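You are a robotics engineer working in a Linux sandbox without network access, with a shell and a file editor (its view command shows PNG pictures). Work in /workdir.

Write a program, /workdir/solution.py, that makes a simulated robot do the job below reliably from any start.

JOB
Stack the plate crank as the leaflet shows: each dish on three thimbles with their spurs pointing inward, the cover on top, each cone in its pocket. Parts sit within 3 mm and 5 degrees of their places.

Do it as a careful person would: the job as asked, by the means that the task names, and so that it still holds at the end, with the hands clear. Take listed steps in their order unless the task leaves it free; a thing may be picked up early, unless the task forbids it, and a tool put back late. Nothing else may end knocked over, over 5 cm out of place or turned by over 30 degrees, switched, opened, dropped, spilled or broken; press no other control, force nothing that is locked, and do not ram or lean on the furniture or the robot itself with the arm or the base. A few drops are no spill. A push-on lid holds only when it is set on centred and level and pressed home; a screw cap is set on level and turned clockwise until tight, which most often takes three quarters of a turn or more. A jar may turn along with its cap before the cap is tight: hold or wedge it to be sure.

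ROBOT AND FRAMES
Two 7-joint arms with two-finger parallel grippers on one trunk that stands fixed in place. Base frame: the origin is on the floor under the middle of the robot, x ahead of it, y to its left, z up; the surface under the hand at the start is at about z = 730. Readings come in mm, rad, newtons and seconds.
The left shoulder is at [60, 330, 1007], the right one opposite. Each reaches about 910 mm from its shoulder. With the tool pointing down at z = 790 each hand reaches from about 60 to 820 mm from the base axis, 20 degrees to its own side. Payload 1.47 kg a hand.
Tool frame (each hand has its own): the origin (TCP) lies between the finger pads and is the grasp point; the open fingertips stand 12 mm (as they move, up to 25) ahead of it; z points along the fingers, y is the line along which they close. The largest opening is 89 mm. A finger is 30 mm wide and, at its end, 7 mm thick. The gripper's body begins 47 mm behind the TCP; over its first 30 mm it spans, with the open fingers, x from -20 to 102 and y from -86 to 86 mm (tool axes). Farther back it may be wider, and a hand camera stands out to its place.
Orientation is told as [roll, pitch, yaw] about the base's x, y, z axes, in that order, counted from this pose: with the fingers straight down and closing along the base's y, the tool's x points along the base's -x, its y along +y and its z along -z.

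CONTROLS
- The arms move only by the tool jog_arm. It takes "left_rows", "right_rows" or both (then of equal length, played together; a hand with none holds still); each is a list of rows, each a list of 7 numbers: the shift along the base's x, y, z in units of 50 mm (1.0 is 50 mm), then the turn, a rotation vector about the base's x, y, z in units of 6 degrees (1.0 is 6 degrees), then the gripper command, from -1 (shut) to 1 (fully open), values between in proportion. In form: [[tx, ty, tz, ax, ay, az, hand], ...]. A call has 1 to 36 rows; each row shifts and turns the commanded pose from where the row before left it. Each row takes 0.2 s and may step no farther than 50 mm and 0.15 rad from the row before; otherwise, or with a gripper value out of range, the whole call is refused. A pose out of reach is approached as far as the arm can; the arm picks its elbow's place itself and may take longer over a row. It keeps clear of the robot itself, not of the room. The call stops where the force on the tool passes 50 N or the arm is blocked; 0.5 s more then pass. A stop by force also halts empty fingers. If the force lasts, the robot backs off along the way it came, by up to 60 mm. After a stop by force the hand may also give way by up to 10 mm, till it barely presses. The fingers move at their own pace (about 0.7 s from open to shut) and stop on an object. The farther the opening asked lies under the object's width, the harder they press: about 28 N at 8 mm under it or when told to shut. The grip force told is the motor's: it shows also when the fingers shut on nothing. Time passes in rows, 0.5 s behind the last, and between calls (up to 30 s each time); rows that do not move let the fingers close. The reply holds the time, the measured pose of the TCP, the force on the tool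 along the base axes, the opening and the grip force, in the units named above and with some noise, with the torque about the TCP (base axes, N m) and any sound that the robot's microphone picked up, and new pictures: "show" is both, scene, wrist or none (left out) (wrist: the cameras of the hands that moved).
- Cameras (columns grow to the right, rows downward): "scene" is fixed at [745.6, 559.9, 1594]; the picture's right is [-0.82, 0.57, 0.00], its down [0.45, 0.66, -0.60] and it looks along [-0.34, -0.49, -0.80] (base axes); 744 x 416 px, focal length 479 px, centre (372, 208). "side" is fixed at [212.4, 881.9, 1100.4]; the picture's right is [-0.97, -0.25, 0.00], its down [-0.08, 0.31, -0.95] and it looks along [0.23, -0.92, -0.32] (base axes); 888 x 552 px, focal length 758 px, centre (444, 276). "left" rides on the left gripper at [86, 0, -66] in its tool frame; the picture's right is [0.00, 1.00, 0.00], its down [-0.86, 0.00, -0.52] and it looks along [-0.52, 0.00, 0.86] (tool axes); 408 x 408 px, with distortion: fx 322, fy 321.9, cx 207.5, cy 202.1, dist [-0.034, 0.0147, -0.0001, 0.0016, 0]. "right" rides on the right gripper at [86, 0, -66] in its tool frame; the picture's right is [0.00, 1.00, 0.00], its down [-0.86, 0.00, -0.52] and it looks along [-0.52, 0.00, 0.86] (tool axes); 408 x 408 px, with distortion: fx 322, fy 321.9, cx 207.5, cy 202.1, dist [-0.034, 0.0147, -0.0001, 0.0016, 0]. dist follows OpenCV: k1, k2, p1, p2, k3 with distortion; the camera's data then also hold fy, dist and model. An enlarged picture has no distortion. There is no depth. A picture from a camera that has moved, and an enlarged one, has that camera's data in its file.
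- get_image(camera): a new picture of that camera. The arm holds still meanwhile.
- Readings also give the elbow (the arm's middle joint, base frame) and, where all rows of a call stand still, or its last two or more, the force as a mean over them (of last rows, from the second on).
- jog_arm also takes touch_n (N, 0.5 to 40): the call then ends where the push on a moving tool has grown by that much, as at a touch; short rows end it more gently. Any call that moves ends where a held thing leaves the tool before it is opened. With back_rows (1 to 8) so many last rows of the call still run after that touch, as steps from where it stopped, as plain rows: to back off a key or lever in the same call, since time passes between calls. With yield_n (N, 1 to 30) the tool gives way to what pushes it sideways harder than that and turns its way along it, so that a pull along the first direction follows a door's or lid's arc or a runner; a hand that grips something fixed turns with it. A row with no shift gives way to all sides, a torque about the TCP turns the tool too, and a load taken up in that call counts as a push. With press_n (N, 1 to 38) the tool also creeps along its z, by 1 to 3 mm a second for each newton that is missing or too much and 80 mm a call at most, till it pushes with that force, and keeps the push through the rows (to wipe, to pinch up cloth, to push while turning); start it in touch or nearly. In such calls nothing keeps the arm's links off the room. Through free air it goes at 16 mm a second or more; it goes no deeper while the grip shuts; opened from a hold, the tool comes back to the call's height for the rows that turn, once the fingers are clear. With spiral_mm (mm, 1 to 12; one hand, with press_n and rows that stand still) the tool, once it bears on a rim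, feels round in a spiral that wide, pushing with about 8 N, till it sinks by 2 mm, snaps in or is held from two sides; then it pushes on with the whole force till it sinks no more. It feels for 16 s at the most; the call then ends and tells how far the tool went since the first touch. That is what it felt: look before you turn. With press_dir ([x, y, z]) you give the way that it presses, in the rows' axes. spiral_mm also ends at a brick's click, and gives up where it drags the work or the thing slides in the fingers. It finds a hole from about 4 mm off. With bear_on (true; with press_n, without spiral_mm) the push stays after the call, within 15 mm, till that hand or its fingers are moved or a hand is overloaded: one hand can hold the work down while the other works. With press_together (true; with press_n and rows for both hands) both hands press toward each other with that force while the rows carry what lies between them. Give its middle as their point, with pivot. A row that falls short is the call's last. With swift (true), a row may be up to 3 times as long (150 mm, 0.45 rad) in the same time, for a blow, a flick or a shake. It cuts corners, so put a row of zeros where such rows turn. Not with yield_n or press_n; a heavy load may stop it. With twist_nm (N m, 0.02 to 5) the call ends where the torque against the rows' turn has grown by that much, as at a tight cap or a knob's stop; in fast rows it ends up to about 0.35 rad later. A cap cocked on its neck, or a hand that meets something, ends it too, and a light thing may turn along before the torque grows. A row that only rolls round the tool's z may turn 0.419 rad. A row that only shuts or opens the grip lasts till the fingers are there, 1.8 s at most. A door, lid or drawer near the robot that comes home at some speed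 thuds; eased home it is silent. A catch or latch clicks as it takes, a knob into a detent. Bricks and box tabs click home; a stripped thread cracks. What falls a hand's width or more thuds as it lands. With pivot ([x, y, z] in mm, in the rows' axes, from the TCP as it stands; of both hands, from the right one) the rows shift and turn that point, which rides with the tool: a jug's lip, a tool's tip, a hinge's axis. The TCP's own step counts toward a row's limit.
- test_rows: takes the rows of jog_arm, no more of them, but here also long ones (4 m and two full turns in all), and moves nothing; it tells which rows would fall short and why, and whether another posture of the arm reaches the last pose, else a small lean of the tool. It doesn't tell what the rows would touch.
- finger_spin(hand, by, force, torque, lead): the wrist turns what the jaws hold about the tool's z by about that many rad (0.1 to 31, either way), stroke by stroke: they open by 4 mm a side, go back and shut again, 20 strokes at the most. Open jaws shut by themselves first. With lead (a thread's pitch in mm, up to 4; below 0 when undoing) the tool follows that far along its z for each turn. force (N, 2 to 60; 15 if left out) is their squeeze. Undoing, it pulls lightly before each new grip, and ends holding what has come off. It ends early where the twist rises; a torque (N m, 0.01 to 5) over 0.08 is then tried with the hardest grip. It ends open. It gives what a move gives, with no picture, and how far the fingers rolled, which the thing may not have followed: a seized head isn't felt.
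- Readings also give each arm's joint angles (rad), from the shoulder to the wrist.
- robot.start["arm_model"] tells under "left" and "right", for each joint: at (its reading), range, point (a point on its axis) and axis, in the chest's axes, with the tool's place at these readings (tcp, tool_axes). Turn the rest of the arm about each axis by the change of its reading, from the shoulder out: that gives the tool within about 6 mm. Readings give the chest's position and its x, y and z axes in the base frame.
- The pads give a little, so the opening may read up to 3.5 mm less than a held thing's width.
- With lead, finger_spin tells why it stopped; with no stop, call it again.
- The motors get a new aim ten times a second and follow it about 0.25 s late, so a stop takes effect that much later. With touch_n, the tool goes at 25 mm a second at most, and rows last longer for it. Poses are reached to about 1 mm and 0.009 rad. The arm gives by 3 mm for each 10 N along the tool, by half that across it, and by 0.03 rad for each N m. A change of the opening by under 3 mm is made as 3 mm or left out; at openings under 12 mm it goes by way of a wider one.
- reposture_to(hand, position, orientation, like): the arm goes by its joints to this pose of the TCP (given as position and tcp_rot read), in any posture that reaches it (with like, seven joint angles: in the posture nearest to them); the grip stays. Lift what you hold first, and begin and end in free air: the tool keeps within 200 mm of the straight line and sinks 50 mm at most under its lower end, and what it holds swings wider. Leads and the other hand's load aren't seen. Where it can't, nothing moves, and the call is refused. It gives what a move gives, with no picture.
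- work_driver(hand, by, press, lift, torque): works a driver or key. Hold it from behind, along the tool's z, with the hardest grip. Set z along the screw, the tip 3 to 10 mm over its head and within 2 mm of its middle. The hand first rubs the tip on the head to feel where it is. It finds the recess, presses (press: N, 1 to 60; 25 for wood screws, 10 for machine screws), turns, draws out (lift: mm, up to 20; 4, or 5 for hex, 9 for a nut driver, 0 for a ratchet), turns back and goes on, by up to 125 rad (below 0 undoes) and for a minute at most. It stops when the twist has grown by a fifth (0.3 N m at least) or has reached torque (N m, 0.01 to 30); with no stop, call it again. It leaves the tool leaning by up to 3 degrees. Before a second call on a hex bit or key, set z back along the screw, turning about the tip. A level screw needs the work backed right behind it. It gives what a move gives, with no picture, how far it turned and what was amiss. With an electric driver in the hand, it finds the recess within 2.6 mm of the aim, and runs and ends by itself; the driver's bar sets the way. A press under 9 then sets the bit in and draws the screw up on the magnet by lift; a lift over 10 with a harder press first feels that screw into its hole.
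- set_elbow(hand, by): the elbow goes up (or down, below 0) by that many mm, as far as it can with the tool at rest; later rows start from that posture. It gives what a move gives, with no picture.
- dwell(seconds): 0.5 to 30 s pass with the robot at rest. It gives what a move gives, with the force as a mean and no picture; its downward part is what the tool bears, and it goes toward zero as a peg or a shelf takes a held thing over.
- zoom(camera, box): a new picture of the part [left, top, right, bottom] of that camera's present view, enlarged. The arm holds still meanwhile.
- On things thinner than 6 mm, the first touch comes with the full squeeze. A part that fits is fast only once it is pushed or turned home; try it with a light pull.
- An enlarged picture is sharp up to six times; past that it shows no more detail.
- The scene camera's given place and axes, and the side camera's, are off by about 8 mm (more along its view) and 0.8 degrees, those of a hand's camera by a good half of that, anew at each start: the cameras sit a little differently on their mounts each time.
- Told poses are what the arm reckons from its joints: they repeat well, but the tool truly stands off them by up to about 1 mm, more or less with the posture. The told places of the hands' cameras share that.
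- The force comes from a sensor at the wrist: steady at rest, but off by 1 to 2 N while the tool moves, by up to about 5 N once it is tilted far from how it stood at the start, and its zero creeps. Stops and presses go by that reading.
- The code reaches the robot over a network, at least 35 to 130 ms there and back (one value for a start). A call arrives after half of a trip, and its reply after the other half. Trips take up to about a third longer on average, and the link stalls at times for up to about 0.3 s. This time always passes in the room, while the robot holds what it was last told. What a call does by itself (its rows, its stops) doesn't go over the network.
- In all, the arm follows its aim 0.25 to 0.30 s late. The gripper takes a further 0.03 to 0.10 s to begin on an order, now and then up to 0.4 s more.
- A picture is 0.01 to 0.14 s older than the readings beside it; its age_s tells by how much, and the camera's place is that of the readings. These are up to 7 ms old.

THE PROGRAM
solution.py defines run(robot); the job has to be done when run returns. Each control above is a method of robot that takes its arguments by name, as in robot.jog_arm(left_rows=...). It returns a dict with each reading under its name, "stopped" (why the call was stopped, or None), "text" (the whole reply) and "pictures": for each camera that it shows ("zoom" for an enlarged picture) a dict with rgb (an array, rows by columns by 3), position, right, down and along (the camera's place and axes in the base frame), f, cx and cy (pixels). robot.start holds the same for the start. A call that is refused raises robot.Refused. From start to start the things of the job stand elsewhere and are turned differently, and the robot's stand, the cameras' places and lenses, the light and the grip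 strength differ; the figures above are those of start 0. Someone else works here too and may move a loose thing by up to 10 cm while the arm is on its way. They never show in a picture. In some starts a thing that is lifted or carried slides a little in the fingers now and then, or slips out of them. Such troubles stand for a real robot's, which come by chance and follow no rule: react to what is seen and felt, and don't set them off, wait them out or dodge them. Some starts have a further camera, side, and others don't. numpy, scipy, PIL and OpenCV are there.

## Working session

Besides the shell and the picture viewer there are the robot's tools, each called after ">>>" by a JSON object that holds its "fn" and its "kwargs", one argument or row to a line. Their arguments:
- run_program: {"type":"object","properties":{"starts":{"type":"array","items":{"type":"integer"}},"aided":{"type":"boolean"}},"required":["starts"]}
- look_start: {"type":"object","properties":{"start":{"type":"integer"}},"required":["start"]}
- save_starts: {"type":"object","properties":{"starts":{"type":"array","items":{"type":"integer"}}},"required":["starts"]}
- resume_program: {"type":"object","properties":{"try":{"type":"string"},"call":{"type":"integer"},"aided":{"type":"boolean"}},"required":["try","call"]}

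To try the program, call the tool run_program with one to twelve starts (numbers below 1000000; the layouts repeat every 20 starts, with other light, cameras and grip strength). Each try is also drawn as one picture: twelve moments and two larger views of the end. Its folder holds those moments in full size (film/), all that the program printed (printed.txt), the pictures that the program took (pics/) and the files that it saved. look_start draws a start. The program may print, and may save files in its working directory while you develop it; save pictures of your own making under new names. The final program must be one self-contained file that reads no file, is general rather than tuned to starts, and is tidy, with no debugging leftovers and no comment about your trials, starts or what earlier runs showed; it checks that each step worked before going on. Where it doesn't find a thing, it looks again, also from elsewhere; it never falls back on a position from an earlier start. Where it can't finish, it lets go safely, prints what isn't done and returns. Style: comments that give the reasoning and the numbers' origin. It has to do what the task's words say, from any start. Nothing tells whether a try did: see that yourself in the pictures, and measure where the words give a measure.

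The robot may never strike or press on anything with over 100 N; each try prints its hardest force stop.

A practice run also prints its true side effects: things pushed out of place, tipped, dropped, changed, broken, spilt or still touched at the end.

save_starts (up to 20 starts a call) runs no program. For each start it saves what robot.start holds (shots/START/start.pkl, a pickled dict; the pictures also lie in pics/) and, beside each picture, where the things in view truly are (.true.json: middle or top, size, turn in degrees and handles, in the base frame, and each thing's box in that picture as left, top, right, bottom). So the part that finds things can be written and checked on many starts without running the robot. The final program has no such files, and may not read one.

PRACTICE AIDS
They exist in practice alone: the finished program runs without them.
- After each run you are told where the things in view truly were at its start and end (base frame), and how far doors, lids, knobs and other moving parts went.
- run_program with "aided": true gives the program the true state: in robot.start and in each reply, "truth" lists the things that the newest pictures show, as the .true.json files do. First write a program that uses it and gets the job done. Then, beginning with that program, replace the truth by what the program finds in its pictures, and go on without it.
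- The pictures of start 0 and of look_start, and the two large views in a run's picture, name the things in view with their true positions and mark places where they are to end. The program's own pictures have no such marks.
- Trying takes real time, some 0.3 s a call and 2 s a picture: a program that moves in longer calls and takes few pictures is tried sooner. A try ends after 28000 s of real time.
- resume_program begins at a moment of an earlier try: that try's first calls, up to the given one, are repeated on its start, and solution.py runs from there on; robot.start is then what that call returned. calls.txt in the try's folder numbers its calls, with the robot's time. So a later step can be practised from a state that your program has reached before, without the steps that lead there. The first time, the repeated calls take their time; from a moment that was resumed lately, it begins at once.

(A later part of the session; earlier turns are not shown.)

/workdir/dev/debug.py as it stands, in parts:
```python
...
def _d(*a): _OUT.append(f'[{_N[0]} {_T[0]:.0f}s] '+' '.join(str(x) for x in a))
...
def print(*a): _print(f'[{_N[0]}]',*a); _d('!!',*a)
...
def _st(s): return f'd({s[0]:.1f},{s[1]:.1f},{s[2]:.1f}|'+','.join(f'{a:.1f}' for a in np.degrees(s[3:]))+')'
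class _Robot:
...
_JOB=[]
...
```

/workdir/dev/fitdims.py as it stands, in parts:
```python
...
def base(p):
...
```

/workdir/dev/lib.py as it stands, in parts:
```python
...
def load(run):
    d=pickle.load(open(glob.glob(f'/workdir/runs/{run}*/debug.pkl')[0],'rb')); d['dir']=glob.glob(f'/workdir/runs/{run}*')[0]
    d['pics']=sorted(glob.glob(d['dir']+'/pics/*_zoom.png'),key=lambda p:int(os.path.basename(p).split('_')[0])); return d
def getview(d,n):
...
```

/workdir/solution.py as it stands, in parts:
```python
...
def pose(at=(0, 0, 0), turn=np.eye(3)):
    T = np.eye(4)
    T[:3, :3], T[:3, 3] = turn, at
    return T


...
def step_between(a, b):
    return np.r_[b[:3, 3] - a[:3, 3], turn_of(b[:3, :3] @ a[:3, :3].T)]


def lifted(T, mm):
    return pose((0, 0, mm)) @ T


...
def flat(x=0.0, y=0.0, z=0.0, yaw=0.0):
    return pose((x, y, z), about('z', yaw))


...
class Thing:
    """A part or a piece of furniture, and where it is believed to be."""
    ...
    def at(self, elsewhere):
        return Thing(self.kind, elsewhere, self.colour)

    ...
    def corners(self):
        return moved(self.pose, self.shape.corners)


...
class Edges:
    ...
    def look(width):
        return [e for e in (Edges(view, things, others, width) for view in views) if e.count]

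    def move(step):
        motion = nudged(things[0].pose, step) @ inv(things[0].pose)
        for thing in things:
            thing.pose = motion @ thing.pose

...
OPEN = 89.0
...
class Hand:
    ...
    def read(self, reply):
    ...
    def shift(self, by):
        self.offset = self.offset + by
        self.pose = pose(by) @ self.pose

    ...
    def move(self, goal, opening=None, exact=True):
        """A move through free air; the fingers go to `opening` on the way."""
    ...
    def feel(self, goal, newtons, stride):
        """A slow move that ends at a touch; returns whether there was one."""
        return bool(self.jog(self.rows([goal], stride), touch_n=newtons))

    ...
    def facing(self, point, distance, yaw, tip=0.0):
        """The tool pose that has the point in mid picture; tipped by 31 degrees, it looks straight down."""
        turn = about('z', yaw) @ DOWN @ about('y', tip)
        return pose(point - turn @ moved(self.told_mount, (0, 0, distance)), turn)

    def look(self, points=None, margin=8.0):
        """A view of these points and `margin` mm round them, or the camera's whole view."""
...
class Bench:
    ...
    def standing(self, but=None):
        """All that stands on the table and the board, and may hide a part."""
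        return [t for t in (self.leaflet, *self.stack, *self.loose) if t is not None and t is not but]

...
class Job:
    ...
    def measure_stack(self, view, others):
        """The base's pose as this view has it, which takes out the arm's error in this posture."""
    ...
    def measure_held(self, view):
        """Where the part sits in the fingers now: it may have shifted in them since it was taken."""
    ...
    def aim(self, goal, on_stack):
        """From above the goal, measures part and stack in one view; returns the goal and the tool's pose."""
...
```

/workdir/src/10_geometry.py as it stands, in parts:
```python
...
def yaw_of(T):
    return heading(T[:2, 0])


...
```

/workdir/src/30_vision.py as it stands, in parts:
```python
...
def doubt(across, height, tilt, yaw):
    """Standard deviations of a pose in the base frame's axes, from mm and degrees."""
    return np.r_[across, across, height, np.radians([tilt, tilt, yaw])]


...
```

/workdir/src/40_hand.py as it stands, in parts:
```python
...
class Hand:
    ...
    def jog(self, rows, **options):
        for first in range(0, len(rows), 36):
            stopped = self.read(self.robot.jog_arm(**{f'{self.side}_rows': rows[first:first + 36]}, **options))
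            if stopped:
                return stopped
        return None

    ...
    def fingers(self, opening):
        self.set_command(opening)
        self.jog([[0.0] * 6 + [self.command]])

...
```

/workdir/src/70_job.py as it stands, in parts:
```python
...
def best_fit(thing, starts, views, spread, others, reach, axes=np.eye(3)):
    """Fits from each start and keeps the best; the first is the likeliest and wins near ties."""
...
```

View /workdir/pics/a.png

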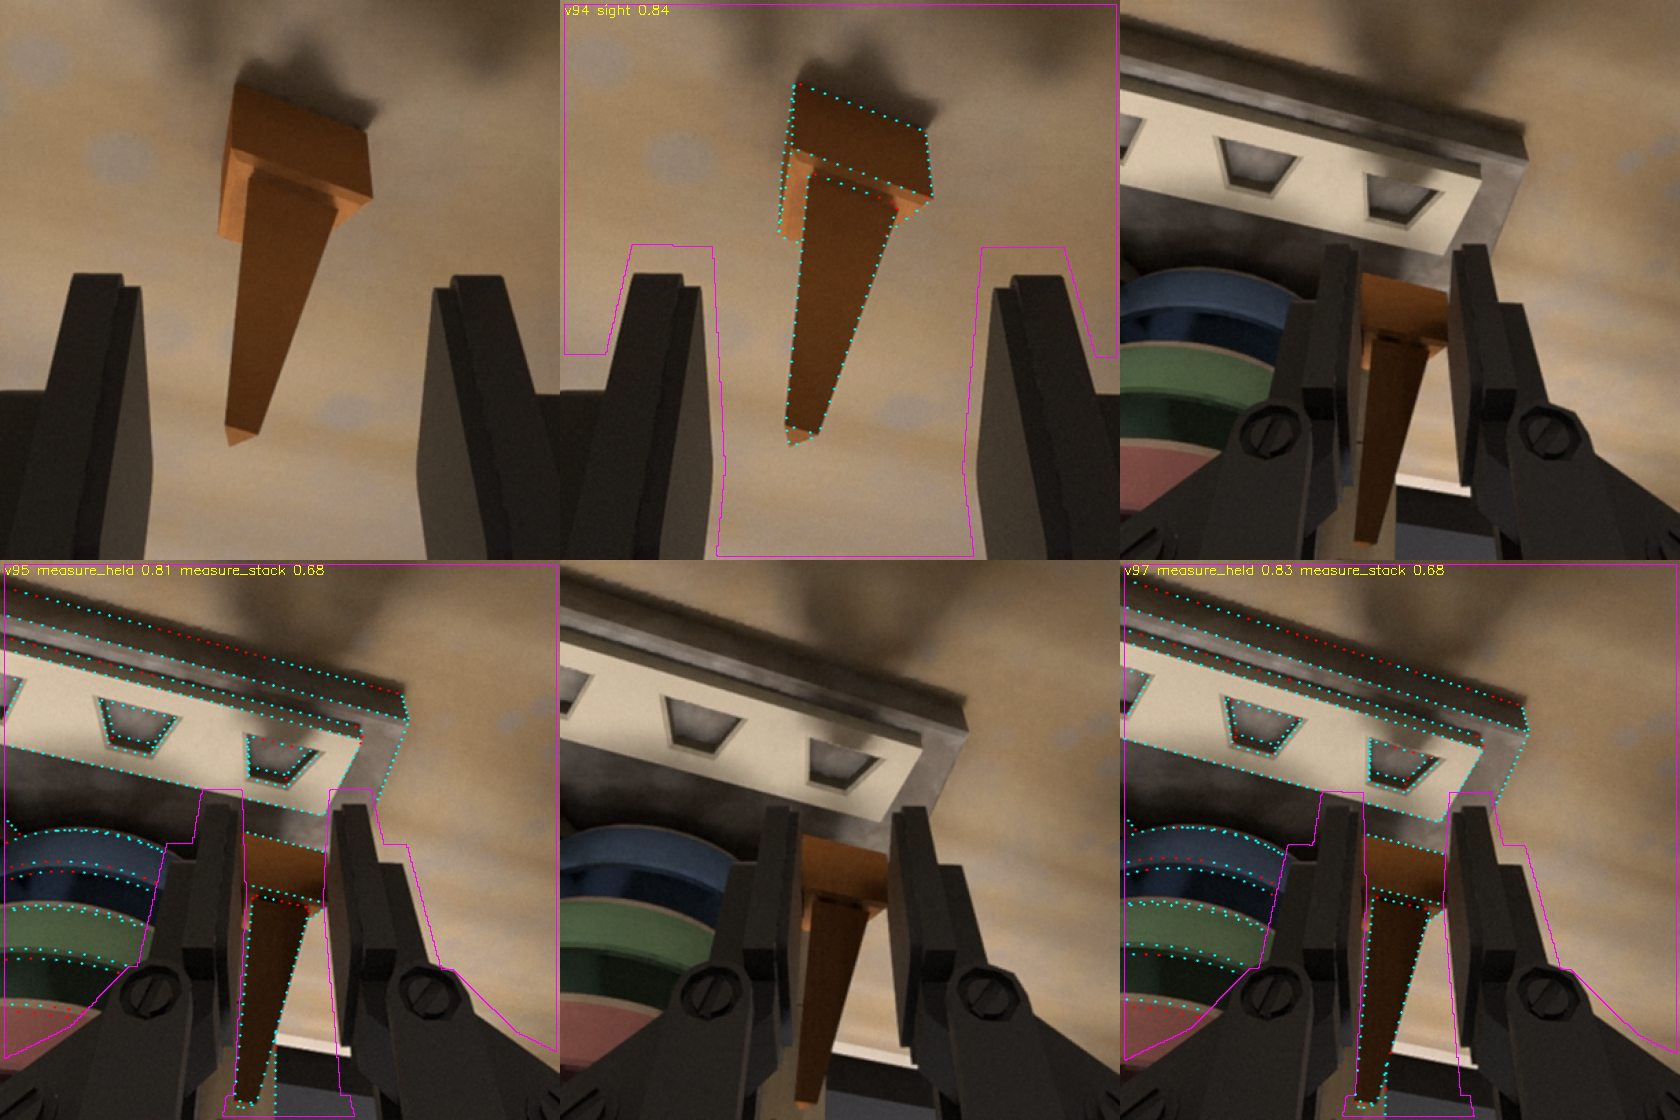

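```bash
cd /workdir && sed -n 484,490p runs/012_start1/calls.txt | cut -c1-400; cat > /tmp/x.py <<'EOF'

def run(robot):
    h=Hand(robot,'right') if 'pictures' in robot.start and 'right' in robot.start['pictures'] else None
EOF
cat > dev/mkres.py <<'EOF'
# usage: mkres.py run call body.py : builds a solution that starts with the hands' calibration of that run
import pickle,glob,sys,numpy as np
run,call,body=sys.argv[1],int(sys.argv[2]),sys.argv[3]
d=pickle.load(open(glob.glob(f'/workdir/runs/{run}*/debug.pkl')[0],'rb'))
src=''.join(open(f).read() for f in sorted(glob.glob('/workdir/src/*.py')))+open('/workdir/dev/debug.py').read()
cal={}
for v in d['views']: cal[v['side']]={k:np.asarray(v[k]).tolist() for k in('mount','told_mount','offset','cast')}
st=pickle.load(open(glob.glob('/workdir/shots/1/start.pkl')[0],'rb'))
src+=f'''
CAL={cal}
THINGS={[(k,c,p.tolist()) for k,c,p in d['things']]}
ARM={ {s:{'point':np.asarray(st['arm_model'][s]['point']).tolist()} for s in ('left','right')} }
def resumed(robot):
    r=_Robot(robot); st=dict(robot.jog_arm(right_rows=[[0]*6+[GRIP['right']]],left_rows=[[0]*6+[GRIP['left']]],show='wrist')); st['arm_model']=ARM; r.start=st
    j=Job(r)
    for h in (j.right,j.left):
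        c=CAL[h.side]; h.mount,h.told_mount,h.cast=np.array(c['mount']),np.array(c['told_mount']),np.array(c['cast']); h.shift(np.array(c['offset'])); h.mount_doubt=1.; h.command=GRIP[h.side]
    for k,c,p in THINGS:
        t=Thing(k,np.array(p),c)
        if k in('board','leaflet','base'): setattr(j.bench,k,t)
        elif t.pose[2,3]>750: j.bench.stacked.append(t)
        else: j.bench.loose.append(t)
    return j
def run(robot):
    try: body(resumed(robot))
    finally:
        j=_JOB[0]; open('debug.txt','w').write('\\n'.join(_OUT)+'\\n')
        pickle.dump(dict(log=_LOG,views=_VIEWS,things=[(t.kind,t.colour,t.pose) for t in [j.bench.board]+j.bench.standing() if t]),open('debug.pkl','wb'))
'''+open(body).read()
open('/workdir/solution.py','w').write(src)
EOF
cat > /tmp/b.py <<'EOF'
GRIP=dict(right=-1,left=1)
def body(j):
    h=j.hand=j.right; b=j.bench
    b.loose=[t for t in b.loose if t.colour!='orange']
    j.held=Thing('cone',inv(h.pose)@flat(448.3,-0.9,802.9,0.2),'orange'); j.width=21
    goal=b.base.pose@flat(85,-44,16)
    seat,tool=j.aim(goal,True)
    h.move(lifted(tool,12)); P=j.held.at(seat).corners[:8]
    v=h.look(P,25); t=j.measure_held(v); j.measure_stack(v,[t])
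    h.feel(lifted(tool,-2.5),3,1.5)
    v=h.look(P,25); t=j.measure_held(v); j.measure_stack(v,[t])
    l=j.left
    j.hand=l; keep=j.held; j.held=None
    l.move(l.facing(seat[:3,3]+(0,0,8),260,150,-15),OPEN,exact=False)
    l.look(P,20)
    j.hand=h; j.held=keep
    r=h.robot.jog_arm(right_rows=[[0]*6+[-1]]*5,press_n=5,spiral_mm=3,press_dir=[0,0,-1]); h.read(r); print(r['text'][:700]); print(_st(step_between(tool,h.pose)))
    v=h.look(P,25); t=j.measure_held(v); j.measure_stack(v,[t])
    l.look(P,20)
EOF
python3 dev/mkres.py 012 486 /tmp/b.py; python3 - <<'EOF'
exec(open('/workdir/dev/lib.py').read())
d=load('012'); v=d['views'][95]; print(v['call'],v['told_tool'].round(2))
EOF
```

```text
484 702.0 s jog_arm
485 703.5 s jog_arm
486 703.5 s zoom
487 704.8 s jog_arm
488 706.7 s jog_arm
489 707.7 s jog_arm
490 707.7 s zoom
486 [[ 9.3000e-01  3.3000e-01 -1.3000e-01  4.6688e+02]
 [ 3.3000e-01 -9.4000e-01 -4.0000e-02  3.2300e+00]
 [-1.4000e-01 -0.0000e+00 -9.9000e-01  8.3604e+02]
 [ 0.0000e+00  0.0000e+00  0.0000e+00  1.0000e+00]]
```

>>> {"fn": "resume_program", "kwargs": {
  "try": "012_start1",
  "call": 486,
  "aided": true
}}

```text
start 1: the program ran to its end; ended at 722 s after 12 calls; force stops 0; side effects: cone orange is still touched; picture: runs/013_start1/film.png
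truly, at the start (base frame, mm): crank base middle [375.0, 40.0, 754.0], turned 93.0 degrees; kiln thimble middle [245.0, -158.0, 761.0], turned 16.0 degrees; kiln thimble middle [383.0, -91.0, 761.0], turned -19.0 degrees; kiln thimble middle [266.0, -88.0, 761.0], turned 95.0 degrees; glazed dish middle [267.0, 408.0, 750.0], turned 108.0 degrees; kiln thimble middle [297.0, -219.0, 761.0], turned 39.0 degrees; kiln thimble middle [355.0, -224.0, 761.0], turned 143.0 degrees; kiln thimble middle [458.0, -222.0, 761.0], turned 43.0 degrees; glazed dish middle [415.0, 205.0, 750.0], turned -90.0 degrees; kiln thimble middle [277.0, -293.0, 761.0], turned 117.0 degrees; kiln thimble middle [366.0, -317.0, 761.0], turned 118.0 degrees; kiln thimble middle [475.0, -372.0, 761.0], turned 77.0 degrees; glazed dish middle [290.0, 205.0, 750.0], turned -90.0 degrees; kiln thimble middle [567.0, -304.0, 761.0], turned 158.0 degrees; kiln thimble middle [280.0, -383.0, 761.0], turned 134.0 degrees; kiln thimble middle [557.0, -389.0, 761.0], turned 78.0 degrees
truly, at the end (base frame, mm): crank base middle [376.0, 41.0, 754.0], turned 93.0 degrees; kiln thimble middle [313.0, 37.0, 777.0], turned -87.0 degrees; kiln thimble middle [383.0, 83.0, 777.0], turned 152.0 degrees; kiln thimble middle [383.0, 84.0, 837.0], turned 152.0 degrees; glazed dish middle [361.0, 39.0, 775.0], turned 109.0 degrees; kiln thimble middle [383.0, 83.0, 807.0], turned 154.0 degrees; kiln thimble middle [388.0, -1.0, 777.0], turned 34.0 degrees; kiln thimble middle [313.0, 38.0, 807.0], turned -88.0 degrees; glazed dish middle [361.0, 41.0, 805.0], turned -178.0 degrees; kiln thimble middle [389.0, -1.0, 807.0], turned 32.0 degrees; kiln thimble middle [313.0, 39.0, 837.0], turned -86.0 degrees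; kiln thimble middle [313.0, 38.0, 867.0], turned -86.0 degrees; glazed dish middle [362.0, 41.0, 835.0], turned -114.0 degrees; kiln thimble middle [388.0, -1.0, 837.0], turned 33.0 degrees; kiln thimble middle [384.0, 84.0, 867.0], turned 153.0 degrees; kiln thimble middle [389.0, -1.0, 867.0], turned 33.0 degrees
[9] time_s: 721.6
left_position: [462.3, 130.9, 935.2]
left_tcp_rot: [-0.028, -0.172, 2.794]
left_wrist_force: [0.4, 0.2, 1.2]
left_mean force: [0.37, 0.27, 1.28]
left_torque: [-0.04, 0.04, 0.0]
left_opening: 88.8
left_finger_force: 0.1
left_joint angles: [-0.805, 0.464, 1.438, 1.969, -0.447, 1.325, 0.468]
left_elbow: [193.1, 393.0, 1265.9]
right_position: [464.3, 4.6, 791.2]
right_tcp_rot: [0.007, -0.159, -2.733]
right_wrist_force: [0.7, -1.6, 0.5]
right_mean force: [-0.55, -1.98, 4.57]
right_torque: [0.04, 0.03, 0.01]
right_opening: 21.2
right_finger_force: 23.9
right_joint angles: [0.379, 0.548, 0.339, 1.834, -0.171, 0.948, 0.386]
right_elbow: [235.1, -241.9, 1230.9]
right hand out of reach, 
[9] d(-1.2,0.6,0.1|-1.0,0.9,0.3)
```

```bash
cd /workdir && cut -c1-170 runs/013_start1/debug.txt | head -40 | grep -v '^left\|^right'; python3 dev/lib.py 013 1,2,3,4,5 3 560
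```

```text
[2 706s]   measure_held v0 orange cone q0.81 (448.2,-1.1,803.0) y1.2 t0.0 d(-0.4,-0.9,0.4|-0.1,0.2,-1.3) 0.0s
[2 706s]   measure_held v0 orange cone q0.79 (448.4,-1.0,803.3) y0.8 t0.4 d(-0.2,-0.8,0.7|-0.2,0.7,-1.7) 0.1s
[2 706s]   measure_stack v0 base q0.68 L1262 (360.3,39.1,742.0) y2.5 t0.0 d(-1.1,0.1,-0.0|-0.0,0.0,-0.0)
[4 707s]   measure_held v1 orange cone q0.76 (446.4,-0.1,770.0) y4.5 t0.9 d(-0.2,-0.2,0.1|-0.2,1.1,2.0) 0.0s
[4 707s]   measure_held v1 orange cone q0.77 (446.4,-0.1,770.1) y5.0 t1.5 d(-0.1,-0.2,0.3|-0.5,1.7,2.5) 0.1s
[4 707s]   measure_stack v1 base q0.72 L339 (360.6,39.5,742.6) y2.4 t0.0 d(-0.9,0.5,0.6|-0.0,0.0,-0.1)
[5 709s]   feel True d(-0.7,0.0,7.4|0.1,0.0,0.1) [-0.4 -0.1  0.3] 21.2
[6 709s]   measure_held v2 orange cone q0.78 (447.0,-0.0,762.8) y4.5 t0.5 d(0.3,-0.0,0.0|-0.1,-0.5,-0.0) 0.0s
[6 709s]   measure_held v2 orange cone q0.76 (447.1,-0.0,762.8) y4.3 t0.2 d(0.4,0.0,0.0|-0.1,-0.8,-0.2) 0.1s
[6 709s]   measure_stack v2 base q0.73 L290 (359.9,38.1,741.9) y2.3 t0.0 d(-1.5,-0.9,-0.1|0.0,0.0,-0.2)
[9 722s] STOP time_s: 721.6 left_position: [462.3, 130.9, 935.2] left_tcp_rot: [-0.028, -0.172, 2.794] left_wrist_force: [0.4, 0.2, 1.2] left_mean force: [0.37, 0.27, 1.2
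[9 722s] !! time_s: 721.6
[9 722s] !! d(-1.2,0.6,0.1|-1.0,0.9,0.3)
[10 722s]   measure_held v4 orange cone q0.63 (445.8,-0.5,758.3) y5.7 t2.1 d(-0.2,-0.2,0.1|-0.1,0.3,1.0) 0.0s
[10 722s]   measure_held v4 orange cone q0.78 (442.8,-1.6,760.3) y6.7 t14.3 d(-3.3,-1.3,2.2|-3.8,12.1,2.3) 0.2s
[10 722s]   measure_held v4 orange cone q0.79 (442.7,-1.6,760.3) y6.9 t14.4 d(-0.1,0.0,-0.0|0.1,0.1,0.1) 0.0s
[10 722s]   measure_stack v4 base q0.67 L283 (360.0,38.9,741.9) y2.6 t0.0 d(-1.5,-0.1,-0.1|0.0,0.0,0.0)
```

View /workdir/pics/a.png

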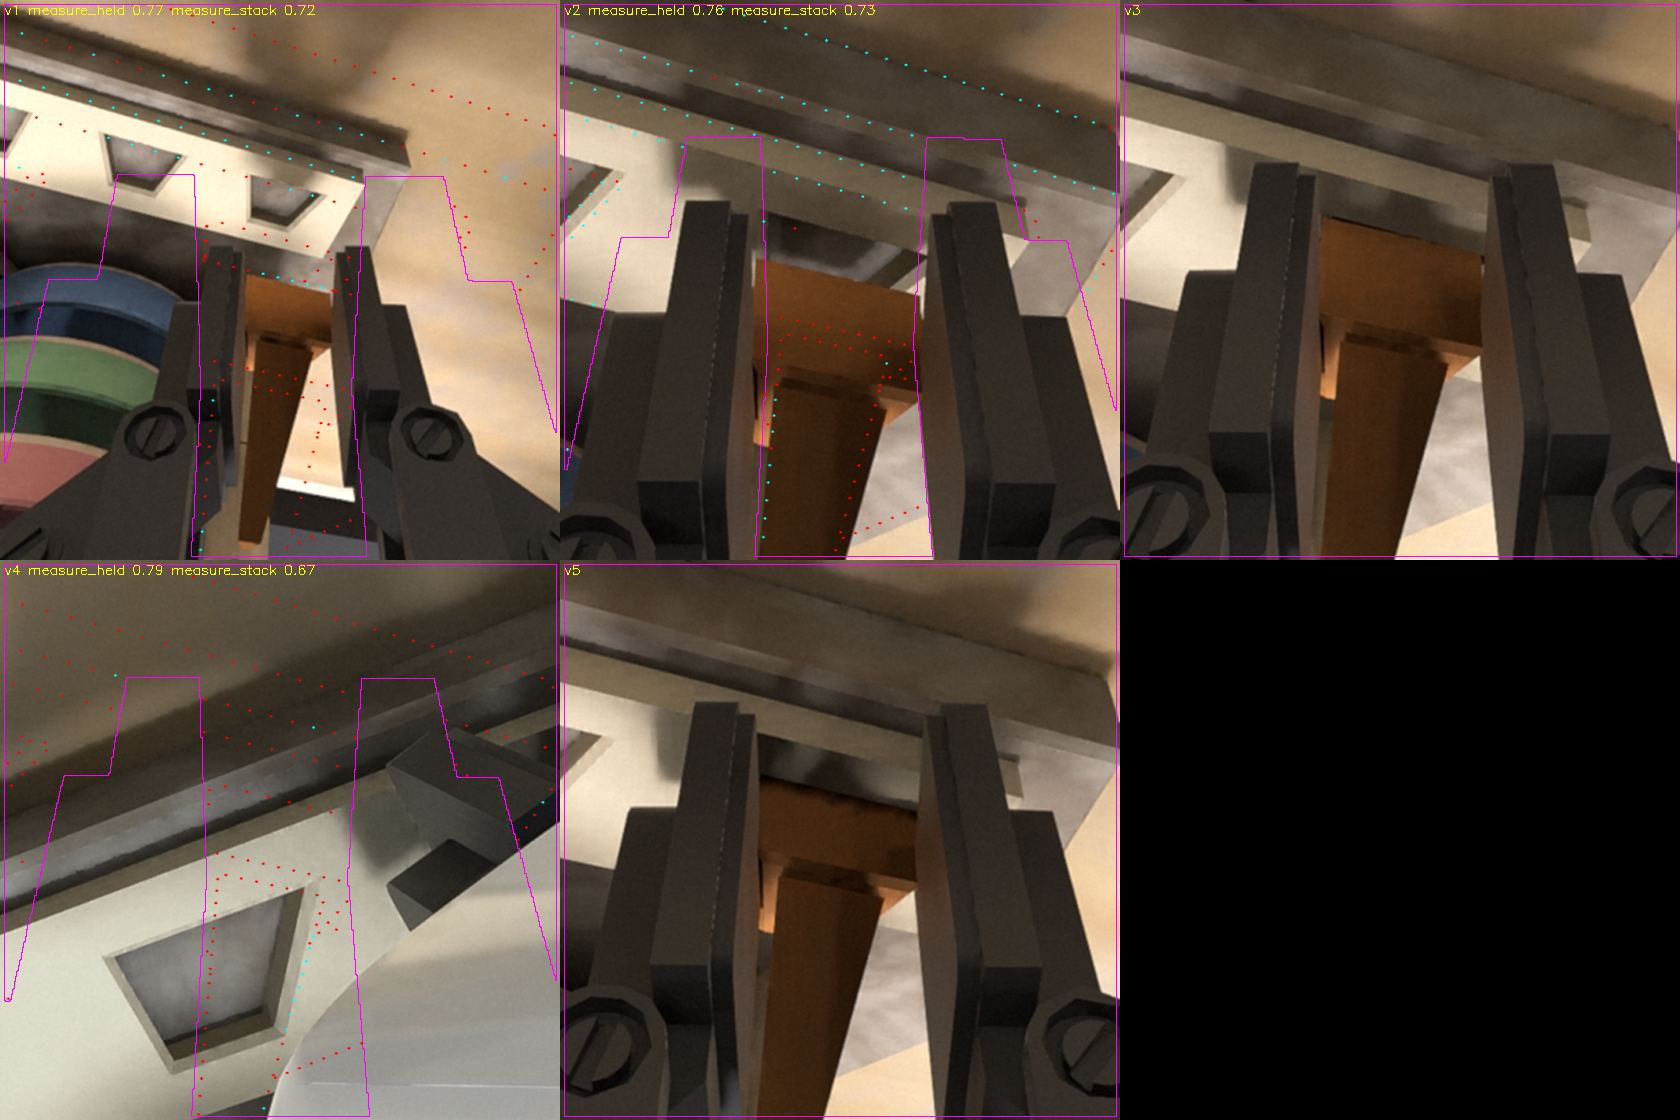

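```bash
cd /workdir && sed -i "s/key=lambda p:int(os.path.basename(p).split('_')\[0\])); return d/key=lambda p:int(os.path.basename(p).split('_')[0]))[-len(d['views']):]; return d/" dev/lib.py && cat > /tmp/b.py <<'EOF'
GRIP=dict(right=-1,left=1); SIDE='right'; COL='green'; AT=flat(361.8,40.0,842.1,122.4); Z=55
def body(j):
    h=j.hand=getattr(j,SIDE); b=j.bench
    b.stacked=[t for t in b.stacked if t.pose[2,3]<742+Z-1]
    j.held=Thing('dish',inv(h.pose)@AT,COL); j.width=8
    goal=b.base.pose@flat(0,0,Z,yaw_of(AT)-yaw_of(b.base.pose))
    seat,tool=j.aim(goal,True); P=j.held.at(seat).corners
    def rel(tag,held=True):
        v=h.look(P,22)
        if held: t=j.measure_held(v)
        else:
            t=j.held.at(seat); best_fit(t,[seat],[v],doubt(1.5,.8,1.5,.01),b.stack,3)
        s=j.measure_stack(v,[t]); e=t.pose[:3,3]-(s[0].pose@flat(0,0,Z))[:3,3]
        _d('REL',tag,'world',e.round(2),'tool',(e@h.pose[:3,:3]).round(2),'in hand',(inv(h.pose)@t.pose)[:3,3].round(2),'hand',_st(step_between(tool,h.pose)))
    h.move(lifted(tool,36)); rel('36')
    h.feel(lifted(tool,15),3,1.5); rel('15 feel')
    h.jog([[0.]*6+[-1]]*2); _d('REL still',_st(step_between(tool,h.pose)))
    h.move(lifted(tool,15)); _d('REL again',_st(step_between(tool,h.pose)))
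    h.move(lifted(tool,15)); _d('REL again',_st(step_between(tool,h.pose)))
    h.feel(lifted(tool,9),3,6); _d('REL feel one row 9',_st(step_between(tool,h.pose)))
    h.move(lifted(tool,6)); rel('6')
    h.move(lifted(tool,3)); rel('3')
    h.move(lifted(tool,0)); rel('0')
    h.fingers(18); rel('open',False)
    h.move(lifted(tool,45)); rel('up',False)
EOF
python3 dev/mkres.py 012 213 /tmp/b.py
```

```text
(no output)
```

>>> {"fn": "resume_program", "kwargs": {
  "try": "012_start1",
  "call": 213,
  "aided": true
}}

```text
start 1: the program ran to its end; ended at 330 s after 21 calls; force stops 0; side effects: none; picture: runs/014_start1/film.png
truly, at the start (base frame, mm): crank base middle [375.0, 40.0, 754.0], turned 93.0 degrees; kiln thimble middle [245.0, -158.0, 761.0], turned 16.0 degrees; kiln thimble middle [383.0, -91.0, 761.0], turned -19.0 degrees; kiln thimble middle [266.0, -88.0, 761.0], turned 95.0 degrees; glazed dish middle [267.0, 408.0, 750.0], turned 108.0 degrees; kiln thimble middle [297.0, -219.0, 761.0], turned 39.0 degrees; kiln thimble middle [355.0, -224.0, 761.0], turned 143.0 degrees; kiln thimble middle [458.0, -222.0, 761.0], turned 43.0 degrees; glazed dish middle [415.0, 205.0, 750.0], turned -90.0 degrees; kiln thimble middle [277.0, -293.0, 761.0], turned 117.0 degrees; kiln thimble middle [366.0, -317.0, 761.0], turned 118.0 degrees; kiln thimble middle [475.0, -372.0, 761.0], turned 77.0 degrees; glazed dish middle [290.0, 205.0, 750.0], turned -90.0 degrees; kiln thimble middle [567.0, -304.0, 761.0], turned 158.0 degrees; kiln thimble middle [280.0, -383.0, 761.0], turned 134.0 degrees; kiln thimble middle [557.0, -389.0, 761.0], turned 78.0 degrees
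truly, at the end (base frame, mm): crank base middle [375.0, 40.0, 754.0], turned 93.0 degrees; kiln thimble middle [312.0, 37.0, 777.0], turned -88.0 degrees; kiln thimble middle [383.0, 82.0, 777.0], turned 152.0 degrees; kiln thimble middle [266.0, -88.0, 761.0], turned 95.0 degrees; glazed dish middle [361.0, 38.0, 775.0], turned 109.0 degrees; kiln thimble middle [384.0, 82.0, 807.0], turned 153.0 degrees; kiln thimble middle [388.0, -2.0, 777.0], turned 33.0 degrees; kiln thimble middle [313.0, 37.0, 807.0], turned -88.0 degrees; glazed dish middle [362.0, 40.0, 805.0], turned -147.0 degrees; kiln thimble middle [388.0, -2.0, 807.0], turned 32.0 degrees; kiln thimble middle [366.0, -317.0, 761.0], turned 118.0 degrees; kiln thimble middle [475.0, -372.0, 761.0], turned 77.0 degrees; glazed dish middle [290.0, 205.0, 750.0], turned -90.0 degrees; kiln thimble middle [567.0, -304.0, 761.0], turned 158.0 degrees; kiln thimble middle [280.0, -383.0, 761.0], turned 134.0 degrees; kiln thimble middle [557.0, -389.0, 761.0], turned 78.0 degrees
```

```bash
cd /workdir && grep 'REL\|stack\|feel' runs/014_start1/debug.txt | cut -c1-200; sed -i "1s/.*/GRIP=dict(right=1,left=-1); SIDE='left'; COL='blue'; AT=flat(361.7,38.1,812.4,-117.3); Z=25/" /tmp/b.py;  python3 dev/mkres.py 012 143 /tmp/b.py
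```

```text
[2 316s]   measure_stack v0 base q0.72 L801 (361.1,38.6,743.3) y2.6 t0.0 d(-0.3,-0.4,1.3|0.0,0.0,-0.0)
[4 317s]   measure_stack v1 base q0.72 L800 (361.1,38.7,743.7) y2.6 t0.0 d(-0.4,-0.3,1.7|0.0,0.0,0.0)
[4 317s] REL 36 world [ 0.18  0.74 35.88] tool [  0.48  -0.42 -35.88] in hand [ 0.55 40.63 32.68] hand d(-0.5,-0.2,36.7|0.3,-0.2,0.1)
[5 321s]   feel False d(-0.2,0.0,0.6|-0.2,-0.2,0.1) [-0.3 -0.1 -1.1] 7.6
[6 321s]   measure_stack v2 base q0.68 L678 (361.0,38.9,743.7) y2.5 t0.0 d(-0.4,-0.1,1.7|0.0,0.0,-0.0)
[6 321s] REL 15 feel world [ 0.61  0.72 14.9 ] tool [  0.8   -0.13 -14.91] in hand [ 0.79 40.47 32.8 ] hand d(-0.2,0.0,15.6|-0.2,-0.2,0.1)
[7 323s] REL still d(-0.2,0.0,15.3|-0.2,-0.2,0.1)
[8 323s] REL again d(-0.1,0.1,15.2|-0.1,0.3,0.1)
[9 324s] REL again d(-0.3,-0.1,14.6|-0.1,-0.2,0.1)
[10 325s]   feel False d(-0.2,-0.4,-0.8|0.4,0.0,-0.4) [-0.1 -0.2 -1.2] 7.6
[10 325s] REL feel one row 9 d(-0.2,-0.4,8.2|0.4,0.0,-0.4)
[12 326s]   measure_stack v3 base q0.66 L608 (361.0,38.6,743.5) y2.5 t0.0 d(-0.4,-0.4,1.5|0.0,0.0,-0.0)
[12 326s] REL 6 world [1.53 1.01 7.  ] tool [ 1.77  0.   -7.02] in hand [ 0.85 40.52 32.29] hand d(0.8,-0.1,7.2|0.0,0.1,0.1)
[14 327s]   measure_stack v4 base q0.64 L573 (361.0,38.9,743.6) y2.5 t0.0 d(-0.5,-0.1,1.6|0.0,0.0,-0.1)
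[14 327s] REL 3 world [0.05 1.1  2.33] tool [ 0.61 -0.88 -2.34] in hand [ 0.93 40.23 32.32] hand d(-0.7,0.1,2.6|-0.1,0.0,0.1)
[16 328s]   measure_stack v5 base q0.64 L555 (361.1,38.7,743.5) y2.5 t0.0 d(-0.4,-0.3,1.5|0.0,0.0,-0.0)
[16 328s] REL 0 world [1.1  1.28 0.08] tool [ 1.61 -0.48 -0.1 ] in hand [ 0.72 40.49 32.72] hand d(0.5,0.4,0.6|-0.1,0.0,0.1)
[18 329s]   measure_stack v6 base q0.60 L587 (361.1,38.6,743.3) y2.6 t0.0 d(-0.3,-0.4,1.3|0.0,0.0,0.1)
[18 329s] REL open world [ 1.09  1.18 -1.37] tool [ 1.56 -0.42  1.35] in hand [ 0.74 40.73 34.33] hand d(0.4,0.4,0.6|-0.1,0.0,0.1)
[20 330s]   measure_stack v7 base q0.61 L842 (361.2,38.6,742.0) y2.9 t0.0 d(-0.3,-0.4,-0.0|0.0,0.0,0.3)
[20 330s] REL up world [ 1.05  1.45 -0.13] tool [ 1.66 -0.66  0.11] in hand [ 1.7  40.4  79.14] hand d(-0.1,0.1,45.4|0.1,-0.0,0.1)
```

>>> {"fn": "resume_program", "kwargs": {
  "try": "012_start1",
  "call": 143,
  "aided": true
}}

```text
start 1: the program ran to its end; ended at 226 s after 21 calls; force stops 0; side effects: none; picture: runs/015_start1/film.png
truly, at the start (base frame, mm): crank base middle [375.0, 40.0, 754.0], turned 93.0 degrees; kiln thimble middle [245.0, -158.0, 761.0], turned 16.0 degrees; kiln thimble middle [383.0, -91.0, 761.0], turned -19.0 degrees; kiln thimble middle [266.0, -88.0, 761.0], turned 95.0 degrees; glazed dish middle [267.0, 408.0, 750.0], turned 108.0 degrees; kiln thimble middle [297.0, -219.0, 761.0], turned 39.0 degrees; kiln thimble middle [355.0, -224.0, 761.0], turned 143.0 degrees; kiln thimble middle [458.0, -222.0, 761.0], turned 43.0 degrees; glazed dish middle [415.0, 205.0, 750.0], turned -90.0 degrees; kiln thimble middle [277.0, -293.0, 761.0], turned 117.0 degrees; kiln thimble middle [366.0, -317.0, 761.0], turned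 118.0 degrees; kiln thimble middle [475.0, -372.0, 761.0], turned 77.0 degrees; glazed dish middle [290.0, 205.0, 750.0], turned -90.0 degrees; kiln thimble middle [567.0, -304.0, 761.0], turned 158.0 degrees; kiln thimble middle [280.0, -383.0, 761.0], turned 134.0 degrees; kiln thimble middle [557.0, -389.0, 761.0], turned 78.0 degrees
truly, at the end (base frame, mm): crank base middle [375.0, 40.0, 754.0], turned 93.0 degrees; kiln thimble middle [311.0, 37.0, 777.0], turned -88.0 degrees; kiln thimble middle [383.0, 83.0, 777.0], turned 152.0 degrees; kiln thimble middle [266.0, -88.0, 761.0], turned 95.0 degrees; glazed dish middle [360.0, 39.0, 775.0], turned 109.0 degrees; kiln thimble middle [297.0, -219.0, 761.0], turned 39.0 degrees; kiln thimble middle [387.0, -2.0, 777.0], turned 33.0 degrees; kiln thimble middle [458.0, -222.0, 761.0], turned 43.0 degrees; glazed dish middle [415.0, 205.0, 750.0], turned -90.0 degrees; kiln thimble middle [277.0, -293.0, 761.0], turned 117.0 degrees; kiln thimble middle [366.0, -317.0, 761.0], turned 118.0 degrees; kiln thimble middle [475.0, -372.0, 761.0], turned 77.0 degrees; glazed dish middle [290.0, 205.0, 750.0], turned -90.0 degrees; kiln thimble middle [567.0, -304.0, 761.0], turned 158.0 degrees; kiln thimble middle [280.0, -383.0, 761.0], turned 134.0 degrees; kiln thimble middle [557.0, -389.0, 761.0], turned 78.0 degrees
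```

```bash
cd /workdir && grep 'REL\|stack\|feel' runs/015_start1/debug.txt | cut -c1-200
```

```text
[2 212s]   measure_stack v0 base q0.62 L380 (361.1,38.7,742.0) y2.1 t0.0 d(-0.3,-0.3,-0.0|0.0,-0.0,-0.4)
[4 213s]   measure_stack v1 base q0.71 L359 (360.9,38.8,742.0) y2.1 t0.0 d(-0.5,-0.2,-0.0|0.0,-0.0,-0.4)
[4 213s] REL 36 world [-0.45 -1.44 35.76] tool [ -6.08   1.66 -35.23] in hand [  2.02 -40.52  34.57] hand d(0.2,-0.3,36.0|0.0,0.0,-0.1)
[5 216s]   feel False d(0.4,0.1,0.2|0.0,0.2,-0.1) [-0.5  0.2 -0.4] 7.2
[6 216s]   measure_stack v2 base q0.69 L279 (361.0,38.8,742.3) y2.1 t0.0 d(-0.4,-0.2,0.3|0.0,-0.0,-0.5)
[6 216s] REL 15 feel world [-0.22 -1.08 15.02] tool [ -2.39   1.15 -14.83] in hand [  2.16 -40.59  34.09] hand d(0.4,0.1,15.2|0.0,0.2,-0.1)
[7 218s] REL still d(0.3,0.0,15.4|0.0,0.0,-0.1)
[8 218s] REL again d(0.3,0.0,15.4|0.1,0.1,-0.1)
[9 219s] REL again d(0.1,-0.2,14.5|0.0,-0.3,0.3)
[10 220s]   feel False d(-0.4,-0.2,-0.6|0.1,-0.2,0.2) [-0.7  0.1  0. ] 7.2
[10 220s] REL feel one row 9 d(-0.4,-0.2,8.4|0.1,-0.2,0.2)
[12 221s]   measure_stack v3 base q0.71 L258 (361.2,38.5,742.3) y2.0 t0.0 d(-0.2,-0.5,0.3|0.0,-0.0,-0.6)
[12 221s] REL 6 world [-0.21 -1.45  5.97] tool [-0.6   1.44 -5.94] in hand [  2.85 -40.01  34.19] hand d(0.3,0.4,6.5|-0.2,0.4,-0.2)
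[14 222s]   measure_stack v4 base q0.67 L256 (361.1,38.6,742.3) y2.0 t0.0 d(-0.3,-0.4,0.3|0.0,-0.0,-0.6)
[14 222s] REL 3 world [-1.   -1.96  2.46] tool [-0.4   2.22 -2.41] in hand [  2.28 -40.44  34.15] hand d(-0.6,-0.6,2.8|-0.2,-0.1,-0.3)
[16 223s]   measure_stack v5 base q0.66 L257 (360.5,39.3,743.3) y2.2 t0.0 d(-1.0,0.3,1.3|-0.0,-0.0,-0.3)
[16 223s] REL 0 world [ 0.22 -1.33 -0.44] tool [0.86 1.09 0.29] in hand [  2.26 -40.46  33.6 ] hand d(0.2,0.3,-0.1|0.4,-0.2,0.2)
[18 224s]   measure_stack v6 base q0.66 L309 (360.7,38.5,742.5) y2.5 t0.0 d(-0.8,-0.5,0.5|0.0,-0.0,-0.1)
[18 224s] REL open world [-0.07 -0.53 -0.59] tool [0.28 0.51 0.55] in hand [  2.61 -40.19  34.65] hand d(0.2,0.6,0.2|0.3,0.0,0.2)
[20 226s]   measure_stack v7 base q0.67 L470 (361.0,38.5,742.1) y2.2 t0.0 d(-0.4,-0.5,0.1|0.0,-0.0,-0.3)
[20 226s] REL up world [-0.52 -0.6  -0.17] tool [-0.16  0.76  0.21] in hand [  9.11 -40.87  79.02] hand d(0.9,0.0,45.3|-0.2,-0.2,0.2)
```

```bash
cd /workdir && grep 'held' runs/014_start1/debug.txt | cut -c1-200 | head -6; python3 dev/lib.py 014 0,5 2 900 1
```

```text
[2 316s]   measure_held v0 green dish q0.83 (361.5,38.9,841.5) y122.3 t0.5 d(-0.3,-1.3,0.2|0.3,0.2,-0.0) 0.0s
[2 316s]   measure_held v0 green dish q0.83 (361.5,38.9,841.5) y122.3 t0.5 d(-0.3,-1.3,0.1|0.3,0.2,-0.0) 0.2s
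[4 317s]   measure_held v1 green dish q0.84 (361.3,39.4,834.5) y122.4 t0.6 d(0.0,-0.1,-0.1|-0.1,-0.1,-0.0) 0.0s
[4 317s]   measure_held v1 green dish q0.84 (361.3,39.4,834.5) y122.4 t0.6 d(0.0,-0.1,-0.1|-0.1,-0.1,-0.0) 0.2s
[6 321s]   measure_held v2 green dish q0.77 (361.6,39.6,813.6) y122.4 t0.3 d(0.0,0.1,0.0|0.0,0.2,-0.0) 0.0s
[6 321s]   measure_held v2 green dish q0.77 (361.6,39.6,813.6) y122.4 t0.3 d(0.0,0.1,0.0|0.0,0.2,-0.0) 0.2s
```

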